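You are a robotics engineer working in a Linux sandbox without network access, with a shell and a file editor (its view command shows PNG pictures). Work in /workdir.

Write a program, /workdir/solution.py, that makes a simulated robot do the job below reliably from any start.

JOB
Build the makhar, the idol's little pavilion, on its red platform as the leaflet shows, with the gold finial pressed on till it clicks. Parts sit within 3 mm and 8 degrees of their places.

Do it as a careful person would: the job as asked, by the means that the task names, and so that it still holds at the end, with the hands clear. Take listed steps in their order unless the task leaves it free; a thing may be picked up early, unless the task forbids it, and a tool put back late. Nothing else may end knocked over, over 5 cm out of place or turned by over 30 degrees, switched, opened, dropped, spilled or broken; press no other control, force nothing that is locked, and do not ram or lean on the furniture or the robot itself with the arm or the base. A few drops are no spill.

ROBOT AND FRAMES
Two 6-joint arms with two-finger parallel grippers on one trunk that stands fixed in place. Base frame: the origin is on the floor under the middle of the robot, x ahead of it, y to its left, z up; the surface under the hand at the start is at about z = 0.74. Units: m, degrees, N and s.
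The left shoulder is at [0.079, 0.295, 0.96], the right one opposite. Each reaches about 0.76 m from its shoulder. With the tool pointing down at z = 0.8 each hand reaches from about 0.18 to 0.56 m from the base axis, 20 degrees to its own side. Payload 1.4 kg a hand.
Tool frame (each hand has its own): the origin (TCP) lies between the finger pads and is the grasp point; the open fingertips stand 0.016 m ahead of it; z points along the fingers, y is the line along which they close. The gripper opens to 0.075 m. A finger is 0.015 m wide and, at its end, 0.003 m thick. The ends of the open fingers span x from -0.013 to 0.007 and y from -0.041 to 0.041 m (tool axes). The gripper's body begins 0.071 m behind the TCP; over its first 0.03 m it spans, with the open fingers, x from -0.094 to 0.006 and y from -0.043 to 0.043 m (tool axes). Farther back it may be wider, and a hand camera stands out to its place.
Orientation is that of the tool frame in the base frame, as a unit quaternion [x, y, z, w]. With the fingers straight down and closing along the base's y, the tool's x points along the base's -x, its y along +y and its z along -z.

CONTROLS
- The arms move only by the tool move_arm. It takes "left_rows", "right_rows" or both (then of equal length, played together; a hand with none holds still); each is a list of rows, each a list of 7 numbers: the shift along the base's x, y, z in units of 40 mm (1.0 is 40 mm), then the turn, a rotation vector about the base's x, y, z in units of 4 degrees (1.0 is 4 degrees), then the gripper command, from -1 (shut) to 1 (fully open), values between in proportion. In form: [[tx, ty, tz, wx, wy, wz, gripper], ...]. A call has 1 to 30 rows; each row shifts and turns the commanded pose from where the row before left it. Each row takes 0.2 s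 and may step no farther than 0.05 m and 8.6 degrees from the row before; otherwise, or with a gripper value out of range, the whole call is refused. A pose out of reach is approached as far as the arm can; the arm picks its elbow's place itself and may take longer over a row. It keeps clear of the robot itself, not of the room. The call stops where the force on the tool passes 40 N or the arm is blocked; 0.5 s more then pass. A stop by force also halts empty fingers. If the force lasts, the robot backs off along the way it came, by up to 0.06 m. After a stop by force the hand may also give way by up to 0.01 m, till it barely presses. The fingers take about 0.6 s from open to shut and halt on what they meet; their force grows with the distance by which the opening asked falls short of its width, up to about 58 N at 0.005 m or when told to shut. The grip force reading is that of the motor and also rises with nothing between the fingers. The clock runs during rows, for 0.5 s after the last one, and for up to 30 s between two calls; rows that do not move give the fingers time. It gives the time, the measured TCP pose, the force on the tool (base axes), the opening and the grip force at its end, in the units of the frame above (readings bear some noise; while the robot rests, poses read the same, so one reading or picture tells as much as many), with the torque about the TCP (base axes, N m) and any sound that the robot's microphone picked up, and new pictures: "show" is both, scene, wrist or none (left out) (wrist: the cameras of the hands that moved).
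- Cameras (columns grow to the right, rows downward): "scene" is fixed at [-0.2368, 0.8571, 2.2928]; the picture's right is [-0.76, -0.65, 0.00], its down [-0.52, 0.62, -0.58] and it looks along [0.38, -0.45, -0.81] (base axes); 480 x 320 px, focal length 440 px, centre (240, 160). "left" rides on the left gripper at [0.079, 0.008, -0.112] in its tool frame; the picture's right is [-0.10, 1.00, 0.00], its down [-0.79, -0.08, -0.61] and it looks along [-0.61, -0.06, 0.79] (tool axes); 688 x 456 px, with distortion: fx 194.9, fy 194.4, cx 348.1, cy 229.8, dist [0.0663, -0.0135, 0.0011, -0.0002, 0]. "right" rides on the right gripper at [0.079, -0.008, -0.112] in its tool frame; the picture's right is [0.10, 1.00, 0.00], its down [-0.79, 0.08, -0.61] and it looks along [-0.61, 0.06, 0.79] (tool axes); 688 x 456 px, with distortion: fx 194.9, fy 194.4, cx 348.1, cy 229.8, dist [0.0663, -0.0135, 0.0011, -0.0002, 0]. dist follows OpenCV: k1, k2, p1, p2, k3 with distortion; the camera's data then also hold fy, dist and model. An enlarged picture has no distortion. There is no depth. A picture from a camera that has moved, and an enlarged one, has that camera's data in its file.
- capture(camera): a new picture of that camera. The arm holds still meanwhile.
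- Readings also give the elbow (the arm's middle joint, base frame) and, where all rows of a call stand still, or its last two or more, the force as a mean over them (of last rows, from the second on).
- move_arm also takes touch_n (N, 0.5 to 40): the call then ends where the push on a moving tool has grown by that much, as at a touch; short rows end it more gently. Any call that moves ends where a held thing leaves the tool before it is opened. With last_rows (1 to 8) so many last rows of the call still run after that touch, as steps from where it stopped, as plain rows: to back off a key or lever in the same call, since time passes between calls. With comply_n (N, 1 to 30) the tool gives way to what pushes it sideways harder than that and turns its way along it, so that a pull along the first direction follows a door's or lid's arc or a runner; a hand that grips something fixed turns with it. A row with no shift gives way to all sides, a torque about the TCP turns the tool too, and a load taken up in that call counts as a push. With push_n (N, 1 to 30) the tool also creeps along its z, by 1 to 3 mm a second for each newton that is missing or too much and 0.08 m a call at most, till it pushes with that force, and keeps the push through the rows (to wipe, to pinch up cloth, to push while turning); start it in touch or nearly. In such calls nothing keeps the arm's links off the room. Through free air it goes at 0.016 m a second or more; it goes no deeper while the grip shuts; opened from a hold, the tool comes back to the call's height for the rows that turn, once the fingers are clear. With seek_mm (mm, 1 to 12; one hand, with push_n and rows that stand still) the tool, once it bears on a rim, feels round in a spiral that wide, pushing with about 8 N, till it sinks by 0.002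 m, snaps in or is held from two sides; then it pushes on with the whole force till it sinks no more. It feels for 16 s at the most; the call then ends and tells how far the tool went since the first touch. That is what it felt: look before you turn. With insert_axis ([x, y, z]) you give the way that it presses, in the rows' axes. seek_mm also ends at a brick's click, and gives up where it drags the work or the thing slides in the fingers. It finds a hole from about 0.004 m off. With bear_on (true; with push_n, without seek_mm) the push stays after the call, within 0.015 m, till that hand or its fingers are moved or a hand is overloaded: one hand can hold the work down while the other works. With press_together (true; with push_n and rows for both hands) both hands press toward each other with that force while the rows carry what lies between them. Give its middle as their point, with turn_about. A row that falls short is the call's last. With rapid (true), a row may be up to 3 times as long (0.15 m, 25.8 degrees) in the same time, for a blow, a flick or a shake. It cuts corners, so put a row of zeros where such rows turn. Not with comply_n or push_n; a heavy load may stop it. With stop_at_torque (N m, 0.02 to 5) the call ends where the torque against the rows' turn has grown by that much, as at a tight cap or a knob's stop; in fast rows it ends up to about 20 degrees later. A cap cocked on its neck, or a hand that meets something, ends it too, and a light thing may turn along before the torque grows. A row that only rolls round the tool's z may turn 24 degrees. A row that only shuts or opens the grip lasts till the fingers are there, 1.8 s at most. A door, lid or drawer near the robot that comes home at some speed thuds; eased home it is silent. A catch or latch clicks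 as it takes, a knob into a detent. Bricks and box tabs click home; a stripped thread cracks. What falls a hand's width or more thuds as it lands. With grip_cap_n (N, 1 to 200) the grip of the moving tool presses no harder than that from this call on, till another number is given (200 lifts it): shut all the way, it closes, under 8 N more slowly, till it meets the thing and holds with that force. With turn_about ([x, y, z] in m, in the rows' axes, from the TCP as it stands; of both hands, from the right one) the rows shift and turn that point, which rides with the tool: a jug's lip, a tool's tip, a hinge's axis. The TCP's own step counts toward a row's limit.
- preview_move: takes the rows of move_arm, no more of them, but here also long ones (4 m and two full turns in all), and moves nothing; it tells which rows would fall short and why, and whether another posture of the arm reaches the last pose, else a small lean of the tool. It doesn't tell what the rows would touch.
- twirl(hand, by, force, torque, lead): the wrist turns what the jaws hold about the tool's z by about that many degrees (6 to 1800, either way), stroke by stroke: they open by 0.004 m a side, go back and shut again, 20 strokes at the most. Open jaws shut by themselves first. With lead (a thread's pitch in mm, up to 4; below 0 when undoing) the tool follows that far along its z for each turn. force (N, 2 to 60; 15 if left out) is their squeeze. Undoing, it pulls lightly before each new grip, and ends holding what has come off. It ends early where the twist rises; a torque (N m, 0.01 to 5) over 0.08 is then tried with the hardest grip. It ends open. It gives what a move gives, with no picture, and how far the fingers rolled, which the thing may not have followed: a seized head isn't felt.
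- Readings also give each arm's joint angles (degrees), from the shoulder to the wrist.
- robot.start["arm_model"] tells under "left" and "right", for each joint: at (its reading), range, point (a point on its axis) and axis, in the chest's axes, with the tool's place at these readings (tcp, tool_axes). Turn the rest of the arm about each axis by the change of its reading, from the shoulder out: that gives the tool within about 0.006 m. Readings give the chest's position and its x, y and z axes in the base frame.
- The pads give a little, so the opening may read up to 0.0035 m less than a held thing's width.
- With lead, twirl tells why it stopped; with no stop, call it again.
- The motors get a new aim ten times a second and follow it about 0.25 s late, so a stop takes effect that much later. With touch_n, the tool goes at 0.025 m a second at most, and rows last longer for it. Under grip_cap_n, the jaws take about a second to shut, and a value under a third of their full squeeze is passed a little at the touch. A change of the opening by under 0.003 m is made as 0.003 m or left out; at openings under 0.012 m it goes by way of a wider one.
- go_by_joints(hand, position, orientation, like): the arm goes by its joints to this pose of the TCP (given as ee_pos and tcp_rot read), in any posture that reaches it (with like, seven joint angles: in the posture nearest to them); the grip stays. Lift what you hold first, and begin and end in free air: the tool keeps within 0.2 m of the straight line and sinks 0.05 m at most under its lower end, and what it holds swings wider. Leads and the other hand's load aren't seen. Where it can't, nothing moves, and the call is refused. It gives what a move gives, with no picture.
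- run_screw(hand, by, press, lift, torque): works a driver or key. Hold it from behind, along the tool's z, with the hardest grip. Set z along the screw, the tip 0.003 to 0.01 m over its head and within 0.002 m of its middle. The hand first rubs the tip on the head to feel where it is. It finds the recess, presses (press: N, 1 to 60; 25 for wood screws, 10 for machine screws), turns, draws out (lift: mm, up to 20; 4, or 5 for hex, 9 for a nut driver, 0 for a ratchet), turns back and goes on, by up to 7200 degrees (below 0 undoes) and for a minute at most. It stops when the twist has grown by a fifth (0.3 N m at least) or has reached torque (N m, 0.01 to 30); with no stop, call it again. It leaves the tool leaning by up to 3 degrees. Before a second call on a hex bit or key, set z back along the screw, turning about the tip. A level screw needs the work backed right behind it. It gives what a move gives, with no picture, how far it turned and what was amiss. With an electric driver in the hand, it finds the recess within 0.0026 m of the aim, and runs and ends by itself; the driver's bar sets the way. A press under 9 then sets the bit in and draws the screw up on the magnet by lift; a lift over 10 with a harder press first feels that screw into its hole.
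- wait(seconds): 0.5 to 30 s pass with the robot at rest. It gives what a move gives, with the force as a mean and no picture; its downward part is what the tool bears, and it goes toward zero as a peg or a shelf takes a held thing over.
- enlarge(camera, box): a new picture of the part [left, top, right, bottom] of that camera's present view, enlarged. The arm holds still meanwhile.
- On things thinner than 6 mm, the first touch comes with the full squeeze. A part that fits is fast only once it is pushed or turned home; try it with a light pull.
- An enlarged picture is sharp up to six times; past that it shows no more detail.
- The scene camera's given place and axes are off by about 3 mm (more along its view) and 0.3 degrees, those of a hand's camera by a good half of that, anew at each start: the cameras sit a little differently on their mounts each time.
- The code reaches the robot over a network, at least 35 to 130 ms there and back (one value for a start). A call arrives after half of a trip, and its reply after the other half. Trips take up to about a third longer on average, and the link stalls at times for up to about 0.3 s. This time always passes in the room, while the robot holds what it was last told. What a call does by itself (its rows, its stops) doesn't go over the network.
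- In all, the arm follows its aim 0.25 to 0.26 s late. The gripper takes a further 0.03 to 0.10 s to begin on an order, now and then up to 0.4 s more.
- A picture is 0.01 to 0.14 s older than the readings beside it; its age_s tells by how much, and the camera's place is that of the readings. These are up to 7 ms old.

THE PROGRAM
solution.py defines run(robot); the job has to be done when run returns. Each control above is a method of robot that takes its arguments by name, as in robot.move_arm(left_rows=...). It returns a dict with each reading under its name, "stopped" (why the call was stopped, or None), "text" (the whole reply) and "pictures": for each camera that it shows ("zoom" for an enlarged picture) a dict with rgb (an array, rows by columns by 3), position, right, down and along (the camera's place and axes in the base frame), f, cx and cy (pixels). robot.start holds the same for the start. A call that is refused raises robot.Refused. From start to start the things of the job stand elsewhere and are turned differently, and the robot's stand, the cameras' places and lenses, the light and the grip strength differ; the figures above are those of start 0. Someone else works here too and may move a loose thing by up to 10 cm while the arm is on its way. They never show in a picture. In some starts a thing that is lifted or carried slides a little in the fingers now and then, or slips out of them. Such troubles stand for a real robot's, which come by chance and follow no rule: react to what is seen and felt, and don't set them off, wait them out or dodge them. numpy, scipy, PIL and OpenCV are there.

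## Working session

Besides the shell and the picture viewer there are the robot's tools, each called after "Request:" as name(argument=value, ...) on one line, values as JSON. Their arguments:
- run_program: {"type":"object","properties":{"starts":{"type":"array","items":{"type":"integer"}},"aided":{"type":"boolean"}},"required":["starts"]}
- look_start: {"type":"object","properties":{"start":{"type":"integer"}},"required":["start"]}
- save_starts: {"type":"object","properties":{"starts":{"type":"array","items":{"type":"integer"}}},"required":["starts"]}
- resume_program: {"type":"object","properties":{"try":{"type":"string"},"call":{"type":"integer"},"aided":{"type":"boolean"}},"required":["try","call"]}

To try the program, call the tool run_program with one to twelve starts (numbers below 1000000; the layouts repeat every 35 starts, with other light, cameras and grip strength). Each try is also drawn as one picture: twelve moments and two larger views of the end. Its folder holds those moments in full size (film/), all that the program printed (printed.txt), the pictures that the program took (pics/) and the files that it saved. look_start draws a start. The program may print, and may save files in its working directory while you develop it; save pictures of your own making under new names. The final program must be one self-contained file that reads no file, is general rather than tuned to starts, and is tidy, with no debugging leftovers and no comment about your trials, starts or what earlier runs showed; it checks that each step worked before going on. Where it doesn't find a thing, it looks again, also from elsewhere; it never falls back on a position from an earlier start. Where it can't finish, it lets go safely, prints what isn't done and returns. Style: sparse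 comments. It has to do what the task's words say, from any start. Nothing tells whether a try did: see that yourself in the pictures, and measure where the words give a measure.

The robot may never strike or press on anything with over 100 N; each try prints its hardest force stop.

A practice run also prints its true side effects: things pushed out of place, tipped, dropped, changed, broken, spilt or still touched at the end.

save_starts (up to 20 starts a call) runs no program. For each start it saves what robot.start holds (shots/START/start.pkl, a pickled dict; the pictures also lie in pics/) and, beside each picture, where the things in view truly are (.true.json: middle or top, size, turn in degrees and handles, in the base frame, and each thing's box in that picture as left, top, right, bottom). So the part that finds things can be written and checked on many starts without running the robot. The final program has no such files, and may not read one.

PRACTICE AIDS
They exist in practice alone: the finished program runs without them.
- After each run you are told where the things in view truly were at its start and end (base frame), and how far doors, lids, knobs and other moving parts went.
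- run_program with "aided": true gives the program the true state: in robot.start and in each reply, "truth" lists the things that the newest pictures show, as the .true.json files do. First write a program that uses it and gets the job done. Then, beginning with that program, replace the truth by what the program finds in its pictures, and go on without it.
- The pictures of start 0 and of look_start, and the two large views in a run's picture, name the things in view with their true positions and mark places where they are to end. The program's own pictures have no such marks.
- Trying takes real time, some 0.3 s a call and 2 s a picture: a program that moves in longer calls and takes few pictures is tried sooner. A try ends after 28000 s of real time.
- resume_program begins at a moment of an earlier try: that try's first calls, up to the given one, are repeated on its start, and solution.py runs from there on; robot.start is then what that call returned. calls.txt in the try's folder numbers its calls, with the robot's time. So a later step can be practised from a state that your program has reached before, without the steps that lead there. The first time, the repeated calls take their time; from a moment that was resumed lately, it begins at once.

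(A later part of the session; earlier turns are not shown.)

View /tmp/a.png

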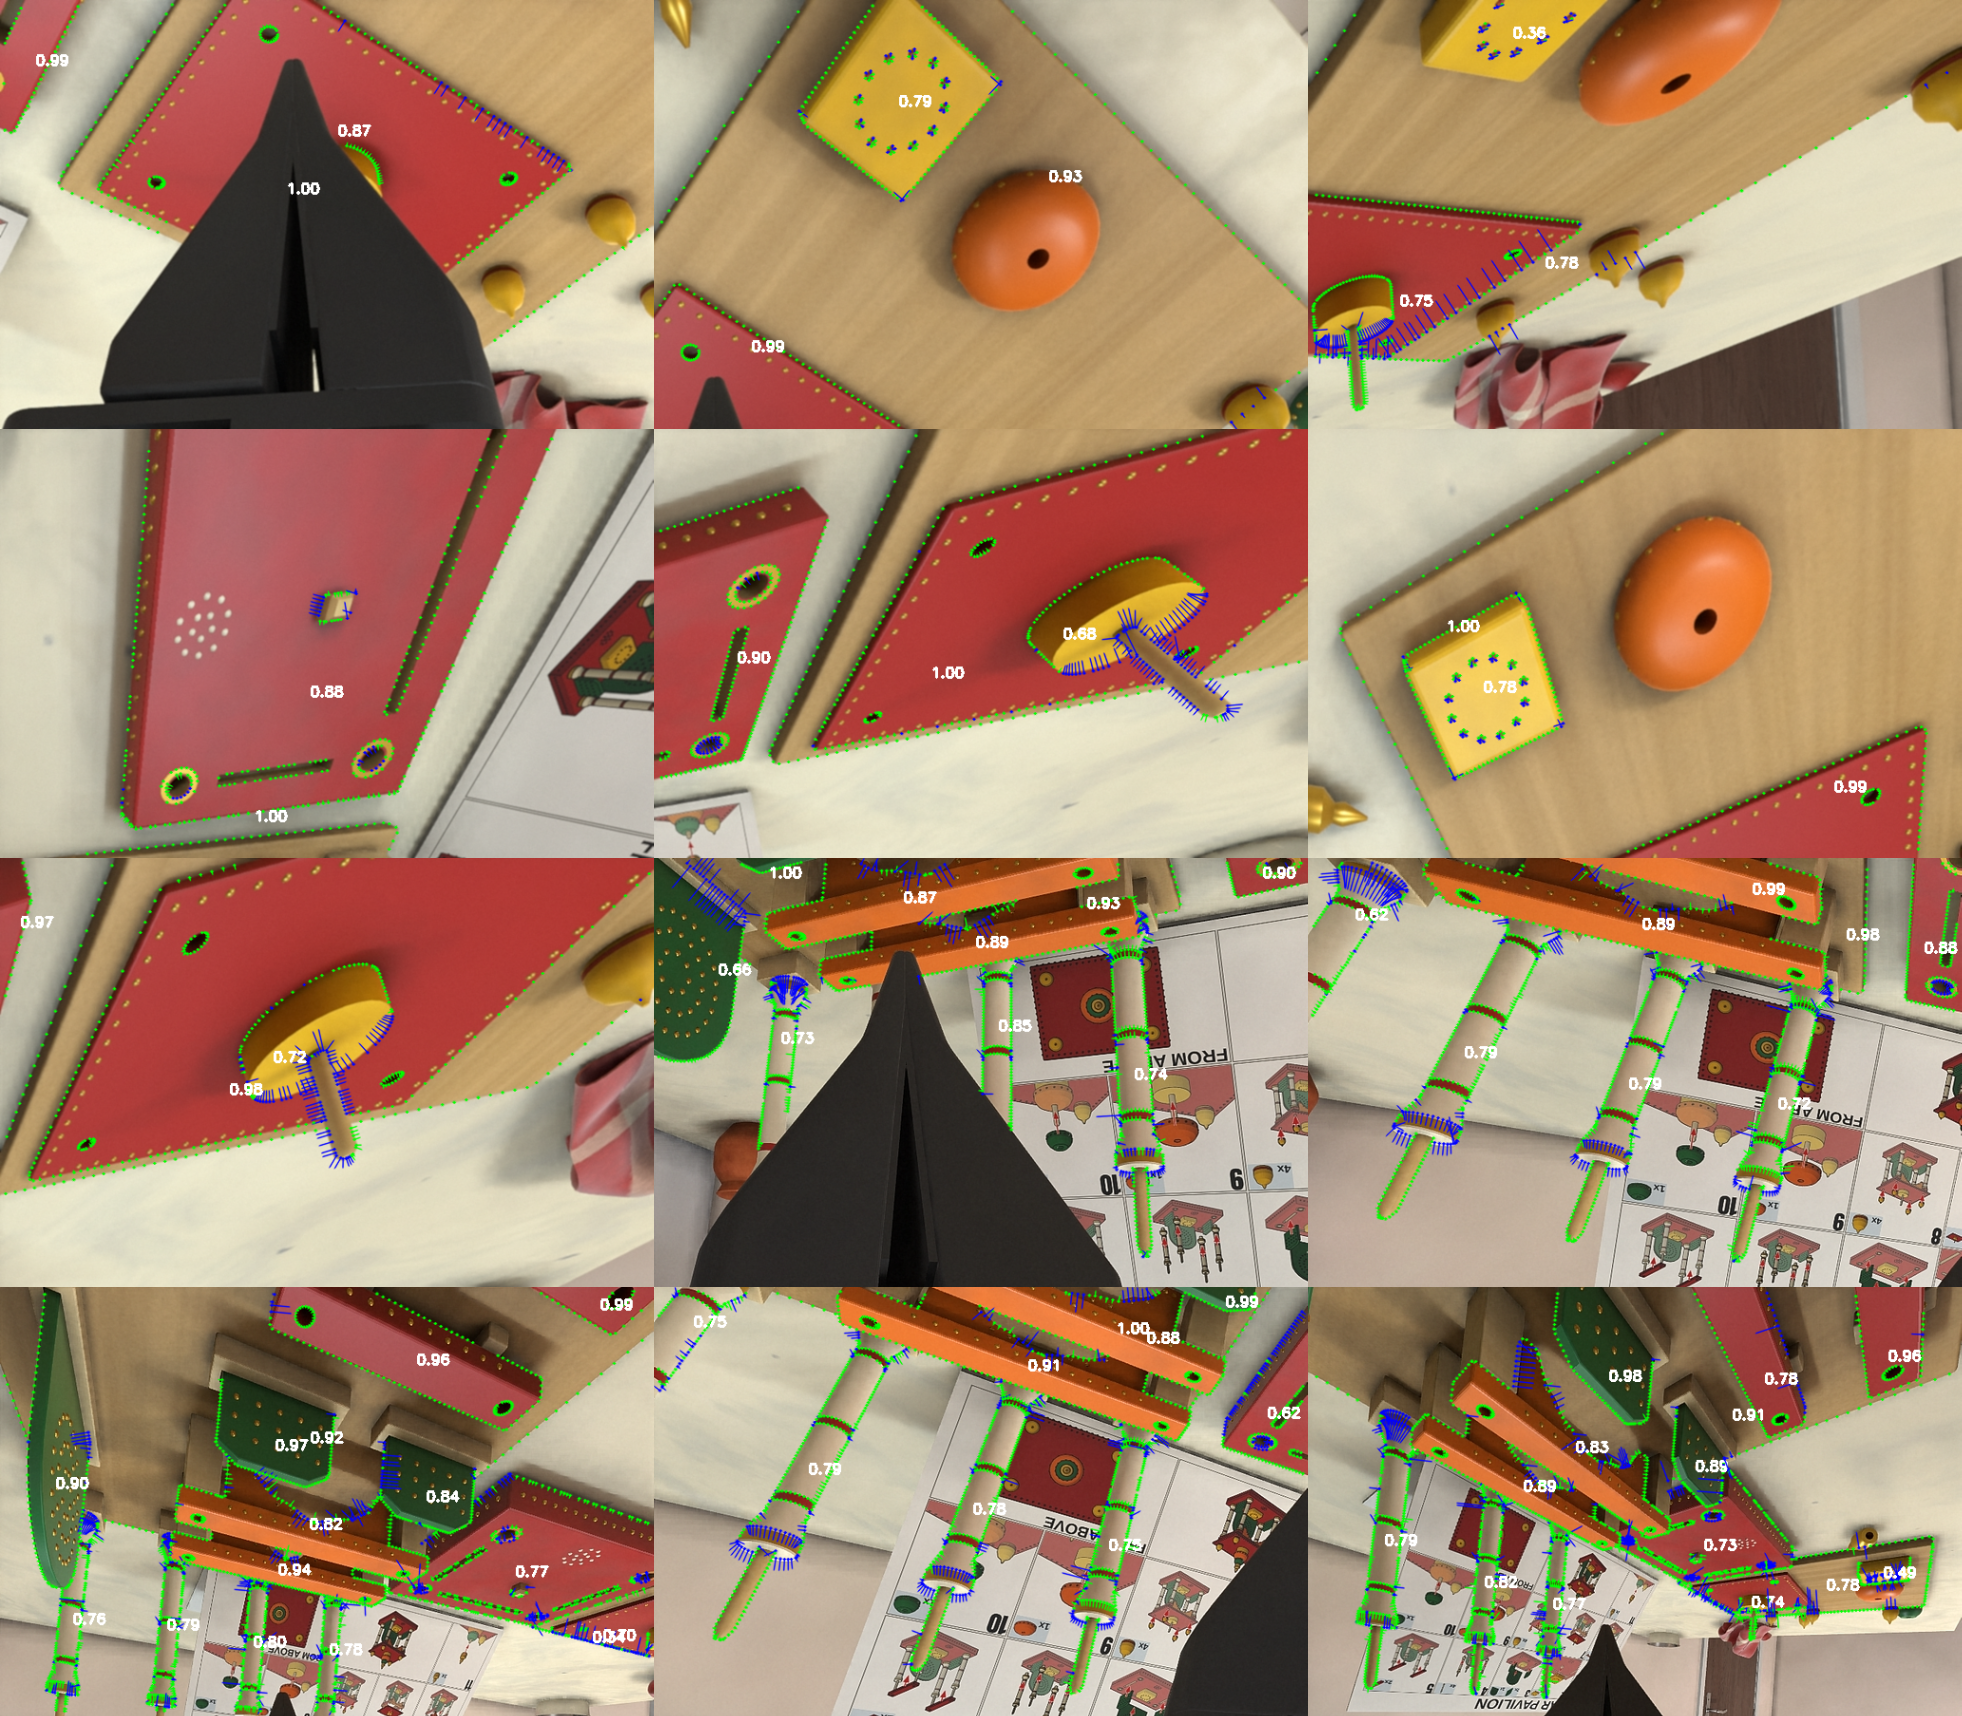

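```bash
cd /workdir && ls && wc -l src/*.py exp/*.py tools/*.py
```

```text
exp
pics
runs
shots
solution.py
src
start0
tools
   87 src/kin.py
  236 src/shapes.py
  231 src/sight.py
  183 src/world.py
   17 exp/draw.py
   34 exp/pnp.py
   32 exp/rect.py
   32 exp/replay1.py
   10 exp/sheet.py
   61 exp/simple.py
   13 tools/mont.py
   19 tools/top0.py
  955 total
```

```bash
cd /workdir && cat src/kin.py src/shapes.py
```

```text
import numpy as np
from scipy.spatial.transform import Rotation

rad, deg = np.radians, np.degrees
UP = np.array([0.0, 0.0, 1.0])
HANDS = ("left", "right")


def unit(v):
    v = np.asarray(v, float)
    return v / np.maximum(np.linalg.norm(v, axis=-1, keepdims=True), 1e-12)


def rotation(w):
    return Rotation.from_rotvec(w).as_matrix()


def rotvec(R):
    return Rotation.from_matrix(R).as_rotvec()


def pose(p=(0, 0, 0), R=None, yaw=0.0):
    T = np.eye(4)
    T[:3, :3] = rotation([0, 0, yaw]) if R is None else R
    T[:3, 3] = p
    return T


def inv(T):
    return pose(-T[:3, :3].T @ T[:3, 3], T[:3, :3].T)


def apply(T, points):
    return np.asarray(points, float) @ T[:3, :3].T + T[:3, 3]


def tool_pose(p, yaw, lean):
    """Fingers down, heading `yaw`, tips swung forward by `lean` about the closing line."""
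    return pose(p, rotation([0, 0, yaw]) @ rotation([0, np.pi - lean, 0]))


SHOULDER, UPPER, FORE, FORE_BEND, WRIST, HAND, CRANK = 0.02, 0.264, 0.2523, rad(13.76), 0.0739, 0.1667, 0.044
LOW = rad([-120, -88, 14, -88, -88, -118])
HIGH = rad([120, 118, 175, 88, 88, 118])
BASE = {"left": np.array([0.0598, 0.3001, 0.96]), "right": np.array([0.0598, -0.2999, 0.96])}


def frames(base, q):
    """Elbow, wrist centres, tool position and tool axes for rows of joint angles."""
    q = np.asarray(q, float)
    out = np.stack([np.cos(q[..., 0]), np.sin(q[..., 0]), 0 * q[..., 0]], -1)
    side = np.cross(UP, out)

    def ray(a):
        return np.sin(a)[..., None] * out + np.cos(a)[..., None] * UP

    pitch = q[..., 1] + q[..., 2] + q[..., 3]
    elbow = base + SHOULDER * out + UPPER * ray(q[..., 1])
    wrist = elbow + FORE * ray(q[..., 1] + q[..., 2] - FORE_BEND)
    hub = wrist + WRIST * ray(pitch)
    z = np.cos(q[..., 4:5]) * ray(pitch) + np.sin(q[..., 4:5]) * side
    x0 = ray(pitch + np.pi / 2)
    x = np.cos(q[..., 5:6]) * x0 + np.sin(q[..., 5:6]) * np.cross(z, x0)
    return elbow, wrist, hub, hub + HAND * z + CRANK * x, np.stack([x, np.cross(z, x), z], -1)


def forward(base, q):
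    p, R = frames(base, q)[3:]
    return pose(p, R)


def joints(base, T):
    """Joint angles for tool poses; NaN where the arm is too short."""
    x, z = T[..., :3, 0], T[..., :3, 2]
    hub = T[..., :3, 3] - HAND * z - CRANK * x - base
    turn = np.arctan2(hub[..., 1], hub[..., 0])
    out = np.stack([np.cos(turn), np.sin(turn), 0 * turn], -1)
    pitch = np.arctan2((z * out).sum(-1), z[..., 2]) % (2 * np.pi)
    swing = np.arcsin(np.clip((z * np.cross(UP, out)).sum(-1), -1, 1))
    r = np.hypot(hub[..., 0], hub[..., 1]) - WRIST * np.sin(pitch) - SHOULDER
    h = hub[..., 2] - WRIST * np.cos(pitch)
    c = (r * r + h * h - UPPER ** 2 - FORE ** 2) / (2 * UPPER * FORE)
    bend = np.where(abs(c) < 1, np.arccos(np.clip(c, -1, 1)), np.nan)
    lift = np.arctan2(r, h) - np.arctan2(FORE * np.sin(bend), UPPER + FORE * np.cos(bend))
    x0 = np.cos(pitch)[..., None] * out - np.sin(pitch)[..., None] * UP
    roll = np.arctan2((x * np.cross(z, x0)).sum(-1), (x * x0).sum(-1))
    return np.stack([turn, lift, bend + FORE_BEND, pitch - lift - bend - FORE_BEND, swing, roll], -1)
from kin import *
from scipy.spatial import ConvexHull

RED, ORANGE, YELLOW, GOLD, GREEN, CREAM, WOOD, HOLE, BLACK, ANY = range(10)
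MM = 0.001
TABLE = 0.74


def box(x, y, z, at=(0, 0)):
    """Corners of a box with half sizes x and y that spans the heights z."""
    return np.array([[at[0] + a * x, at[1] + b * y, c] for a in (-1, 1) for b in (-1, 1) for c in z], float)


def plate(outline, half):
    return np.array([[x, s * half, z] for x, z in outline for s in (-1, 1)], float)


def spokes(n):
    a = np.arange(n) * 2 * np.pi / n
    return np.stack([np.cos(a), np.sin(a), 0 * a], 1)


def columns(n, *parts):
    return np.hstack([np.broadcast_to(p, (n, np.shape(p)[-1] if np.ndim(p) else 1)) for p in parts])


class Solid:
    def __init__(self, points, paint):
        self.points, self.paint = np.asarray(points, float) * MM, paint
        self.planes = np.unique(ConvexHull(self.points).equations.round(6), axis=0)
        self.lo, self.hi = self.points.min(0), self.points.max(0)


class Shape:
    """Convex solids and the edges a camera can see on them. Sizes are given in mm."""

    def __init__(self, name, paint, step=2.0):
        self.name, self.paint, self.step = name, paint, step
        self.solids = []
        self.ridges = np.zeros((0, 14))  # point, tangent, two face normals, bevel, paint
        self.marks = np.zeros((0, 11))  # point, face normal, outward, paint inside, paint outside
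        self.flanks = np.zeros((0, 5))  # radius, height, normal, paint

    def block(self, points, paint, bevel=0.0, seen=True):
        self.solids.append(Solid(points, paint))
        hull = ConvexHull(points)
        for i, j in [(i, j) for i, row in enumerate(hull.neighbors) for j in row if i < j and seen]:
            a, b = hull.equations[[i, j], :3]
            if a @ b < 0.9999:
                p, q = points[np.intersect1d(hull.simplices[i], hull.simplices[j])]
                line = self.along(p, q) - bevel * (a + b) / (1 + a @ b)
                self.ridges = np.vstack([self.ridges, columns(len(line), line * MM, unit(q - p), a, b, bevel * MM, paint)])
        return self

    def along(self, p, q):
        n = max(1, round(np.linalg.norm(q - p) / self.step))
        return p + (q - p) * ((np.arange(n) + 0.5) / n)[:, None]

    def circle(self, r):
        return spokes(max(20, round(2 * np.pi * r / self.step)))

    def lathe(self, profile, paint, bands=()):
        """A convex turned piece; bands are painted (from, to, paint) stretches."""
        profile = np.array(profile, float)
        self.solids.append(Solid(np.vstack([r * spokes(10) + z * UP for r, z in profile]), paint))
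        normals = np.vstack([[0, -1], unit(np.diff(profile, axis=0))[:, ::-1] * [1, -1], [0, 1]])

        def paint_at(z):
            return next((p for lo, hi, p in bands if lo <= z <= hi), paint)

        for k, (r, z) in enumerate(profile):
            out = self.circle(r)
            a, b = (n[0] * out + n[1] * UP for n in normals[k:k + 2])
            self.ridges = np.vstack([self.ridges, columns(len(out), (r * out + z * UP) * MM, np.cross(UP, out), a, b, 0, paint_at(z))])
            if k:
                rows = [[*(p * MM), *normals[k], paint_at(p[1])] for p in self.along(profile[k - 1], profile[k])]
                self.flanks = np.vstack([self.flanks, rows])
        for lo, hi, band in bands:
            for z, way in ((lo, -1), (hi, 1)):
                if profile[0, 1] < z < profile[-1, 1]:
                    r = np.interp(z, profile[:, 1], profile[:, 0])
                    out = self.circle(r)
                    self.mark(r * out + z * UP, out, way * UP, band, paint)
        return self

    def mark(self, points, normal, outward, inside, outside):
        self.marks = np.vstack([self.marks, columns(len(points), points * MM, normal, outward, inside, outside)])

    def ring(self, centre, r, inside, outside, normal=UP):
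        out = self.circle(r) if r > 2 else spokes(6)
        self.mark(centre + r * out, normal, out, inside, outside)
        return self

    def slot(self, x, y, centre, outside, normal=UP):
        corners = centre + np.array([[x, y, 0], [-x, y, 0], [-x, -y, 0], [x, -y, 0]])
        for p, q in zip(corners, np.roll(corners, -1, 0)):
            self.mark(self.along(p, q), normal, unit(np.cross(q - p, UP)), HOLE, outside)
        return self

    def done(self, round_=False):
        self.round = round_
        self.corners = np.vstack([s.points for s in self.solids])
        self.lo, self.hi = self.corners.min(0), self.corners.max(0)
        self.centre = (self.lo + self.hi) / 2
        self.radius = np.linalg.norm(self.corners - self.centre, axis=1).max()
        return self

    def edges(self, eye):
        """Edge samples seen from `eye`: point, tangent, outward direction, paints inside and outside."""
        g = self.ridges
        view = unit(eye - g[:, :3])
        a, b = (view * g[:, 6:9]).sum(1), (view * g[:, 9:12]).sum(1)
        g, view = g[a * b < 0], view[a * b < 0]
        out = unit(np.cross(g[:, 3:6], view))
        out *= np.sign((out * (g[:, 6:9] + g[:, 9:12])).sum(1, keepdims=True))
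        rows = [columns(len(g), g[:, :3] + g[:, 12:13] * out, g[:, 3:6], out, g[:, 13:], ANY)]
        m = self.marks[(unit(eye - self.marks[:, :3]) * self.marks[:, 3:6]).sum(1) > 0.2]
        rows.append(np.hstack([m[:, :3], np.cross(m[:, 3:6], m[:, 6:9]), m[:, 6:]]))
        r, z, nr, nz, paint = self.flanks.T
        c = (nr * r + nz * (z - eye[2])) / (nr * max(np.hypot(eye[0], eye[1]), 1e-6))
        r, z, nr, nz, paint, c = (v[abs(c) < 0.97, None] for v in (r, z, nr, nz, paint, c))
        for way in (-1, 1):
            angle = np.arctan2(eye[1], eye[0]) + way * np.arccos(c)
            out = np.hstack([np.cos(angle), np.sin(angle), 0 * angle])
            rows.append(columns(len(r), r * out + z * UP, nr * UP - nz * out, nr * out + nz * UP, paint, ANY))
        return np.vstack(rows)


POSTS = [(x, y) for y in (55, -55) for x in (-78, 78)]
DECK, PEG_AT = 28, (0, 6)


def make_platform():
    s = Shape("platform", RED, 3).block(box(102, 79, (0, DECK)), RED, 1.5)
    for x, y in POSTS:
        s.ring((x, y, DECK), 10.6, YELLOW, RED).ring((x, y, DECK), 7.3, RED, YELLOW)
    s.slot(54.3, 3.3, (0, 55, DECK), RED).slot(3.3, 32.3, (-78, 0, DECK), RED).slot(3.3, 32.3, (78, 0, DECK), RED)
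    s.step = 1.5
    return s.block(np.vstack([box(5, 5, (DECK, DECK + 7.5), PEG_AT), box(3, 3, [DECK + 10], PEG_AT)]), WOOD).done()


def make_seat():
    s = Shape("seat", YELLOW).block(box(26, 26, (0, 18)), YELLOW, 2.0).slot(5.5, 5.5, (0, 0, 0), YELLOW, -UP)
    for out in spokes(12):
        s.ring(16 * out + 18.3 * UP, 1.5, RED, YELLOW)
    return s.done()


def make_panel():
    top = [(54 * np.cos(a), 75 + 45 * np.sin(a)) for a in np.linspace(0, np.pi, 15)]
    return Shape("back panel", GREEN, 3).block(plate([(-54, 0), (54, 0)] + top, 3), GREEN, 0.5).done()


def make_railing():
    outline = [(s * x, z) for x, z in ((32, 0), (32, 46), (20, 54)) for s in (-1, 1)]
    return Shape("railing", GREEN).block(plate(outline, 3), GREEN, 0.5).done()


def make_pillar():
    s = Shape("pillar", CREAM)
    s.lathe([(3.5, -14), (5.2, -11), (5.2, 0)], WOOD)
    s.lathe([(13, 0), (13, 7), (8.5, 18)], CREAM, [(0, 7, YELLOW)])
    s.lathe([(8.5, 18), (8.5, 132)], CREAM, [(24, 29, RED), (74, 79, RED), (122, 127, RED)])
    s.lathe([(8.5, 132), (12, 144), (12, 151)], CREAM, [(144, 151, YELLOW)])
    return s.lathe([(3.4, 151), (3.4, 192), (1.6, 197)], WOOD).done(True)


def make_bar(name, paint, half, hole):
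    s = Shape(name, paint, 3).block(box(half, 11, (0, 12)), paint, 1.0)
    for x in (-hole, hole):
        s.ring((x, 0, 12), 4.1, HOLE, paint).ring((x, 0, 0), 4.1, HOLE, paint, -UP)
    return s


def make_arch():
    s = make_bar("arch", ORANGE, 92, 78)
    curve = [(62, -41), (52, -41), (45, -27), (31, -16), (19, -13), (0, -5)]
    for (x0, z0), (x1, z1) in zip(curve, curve[1:]):
        for way in (-1, 1):
            s.block(plate([(way * x0, z0), (way * x1, z1), (way * x0, 1), (way * x1, 1)], 3), ORANGE)
    return s.done()


def make_roof():
    s = Shape("roof", RED, 4).block(box(102, 79, (0, 6)), RED, 1.0)
    for x, y in POSTS:
        s.ring((x, y, 6), 4.1, HOLE, RED).ring((x, y, 0), 4.1, HOLE, RED, -UP)
    s.step = 2
    return s.lathe([(25, 6), (25, 28)], YELLOW).lathe([(3.4, 28), (3.4, 81), (2, 84)], WOOD).done()


def make_dome(name, paint, profile, through, bands=()):
    s = Shape(name, paint, 1.2).lathe(profile, paint, bands).ring((0, 0, 0), 4.1, HOLE, paint, -UP)
    return s.ring((0, 0, profile[-1][1]), 4.1, HOLE, paint) if through else s


RACK_PLACES = ([("pillar", 137, y, 28, 0) for y in (115, 35, -45, -125)]
               + [("arch", x, 40, 58, 90) for x in (20, 76)] + [("beam", x, 45, 20, 90) for x in (-139, -85)]
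               + [("railing", -35, y, 12, 90) for y in (95, -5)] + [("back panel", 10, -115, 12, 0)])


def make_rack():
    s = Shape("rack", WOOD, 6).block(box(165, 150, (0, 12)), WOOD, 1.5)
    for name, x, y, z, _ in RACK_PLACES:
        stands = {"pillar": [(17, 17, z, 0)], "arch": [(10, 10, z, 78), (10, 10, z, -78), (3, 3, z + 7, 78), (3, 3, z + 7, -78)],
                  "beam": [(15, 5, z + 3, 35), (15, 5, z + 3, -35)], "railing": [(9, 38, z + 12, 0)], "back panel": [(60, 9, z + 12, 0)]}
        for a, b, top, off in stands[name]:
            s.block(box(a, b, (12, top), (x, y + off)), WOOD, seen=False)
    return s.done()


SHAPES = {s.name: s for s in (
    make_platform(), make_seat(), make_panel(), make_railing(), make_pillar(), make_arch(), make_roof(), make_rack(),
    make_bar("beam", RED, 68, 55).done(),
    make_dome("corner dome", YELLOW, [(10.5, 0), (12, 2.5), (12, 11), (9.5, 18), (5.5, 22.5), (3, 25)], False, [(2.5, 5.5, RED)])
    .lathe([(3, 25), (0.9, 32)], YELLOW).done(True),
    make_dome("orange dome", ORANGE, [(27, 0), (28.5, 3), (28.5, 10), (25.5, 18), (17, 24), (9, 26)], True).done(True),
    make_dome("green dome", GREEN, [(18, 0), (19, 2), (19, 8), (16.5, 15), (11, 21)], True).done(True),
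    make_dome("finial", GOLD, [(8, 0), (10.5, 2.5), (10.5, 12.5), (4.5, 17.5)], False)
    .lathe([(4.5, 17.5), (5.5, 21.5), (0.8, 31)], GOLD).done(True),
    Shape("board", WOOD, 6).block(box(165, 150, (0, 12)), WOOD, 1.5).done())}


def make_finger(way):
    cuts = [(17, -9, 4, 2), (-15, -35, 7, 6.5), (-38, -62, 8, 17), (-52, -93, 8, 23), (-74, -93, 8, 23)]
    s = Shape("finger", BLACK)
    for pair in zip(cuts, cuts[1:]):
        s.block(np.array([[x, way * y, z] for z, *xs, t in pair for x in xs for y in (-0.8, t + 0.8)]), BLACK, seen=False)
    return s.done()


FINGERS = {way: make_finger(way) for way in (-1, 1)}
PALM = (Shape("palm", BLACK).block(box(52, 44, (-101, -63), (-44, 0)), BLACK, seen=False)
        .block(np.vstack([31 * spokes(8) + [-44, 0, z] for z in (-101, -270)]), BLACK, seen=False).done())
STALK = (Shape("stalk", BLACK).block(box(45, 8, (-130, -114), (30, 0)), BLACK, seen=False)
         .block(box(19, 22, (-141, -103), (87, 0)), BLACK, seen=False).done())
```

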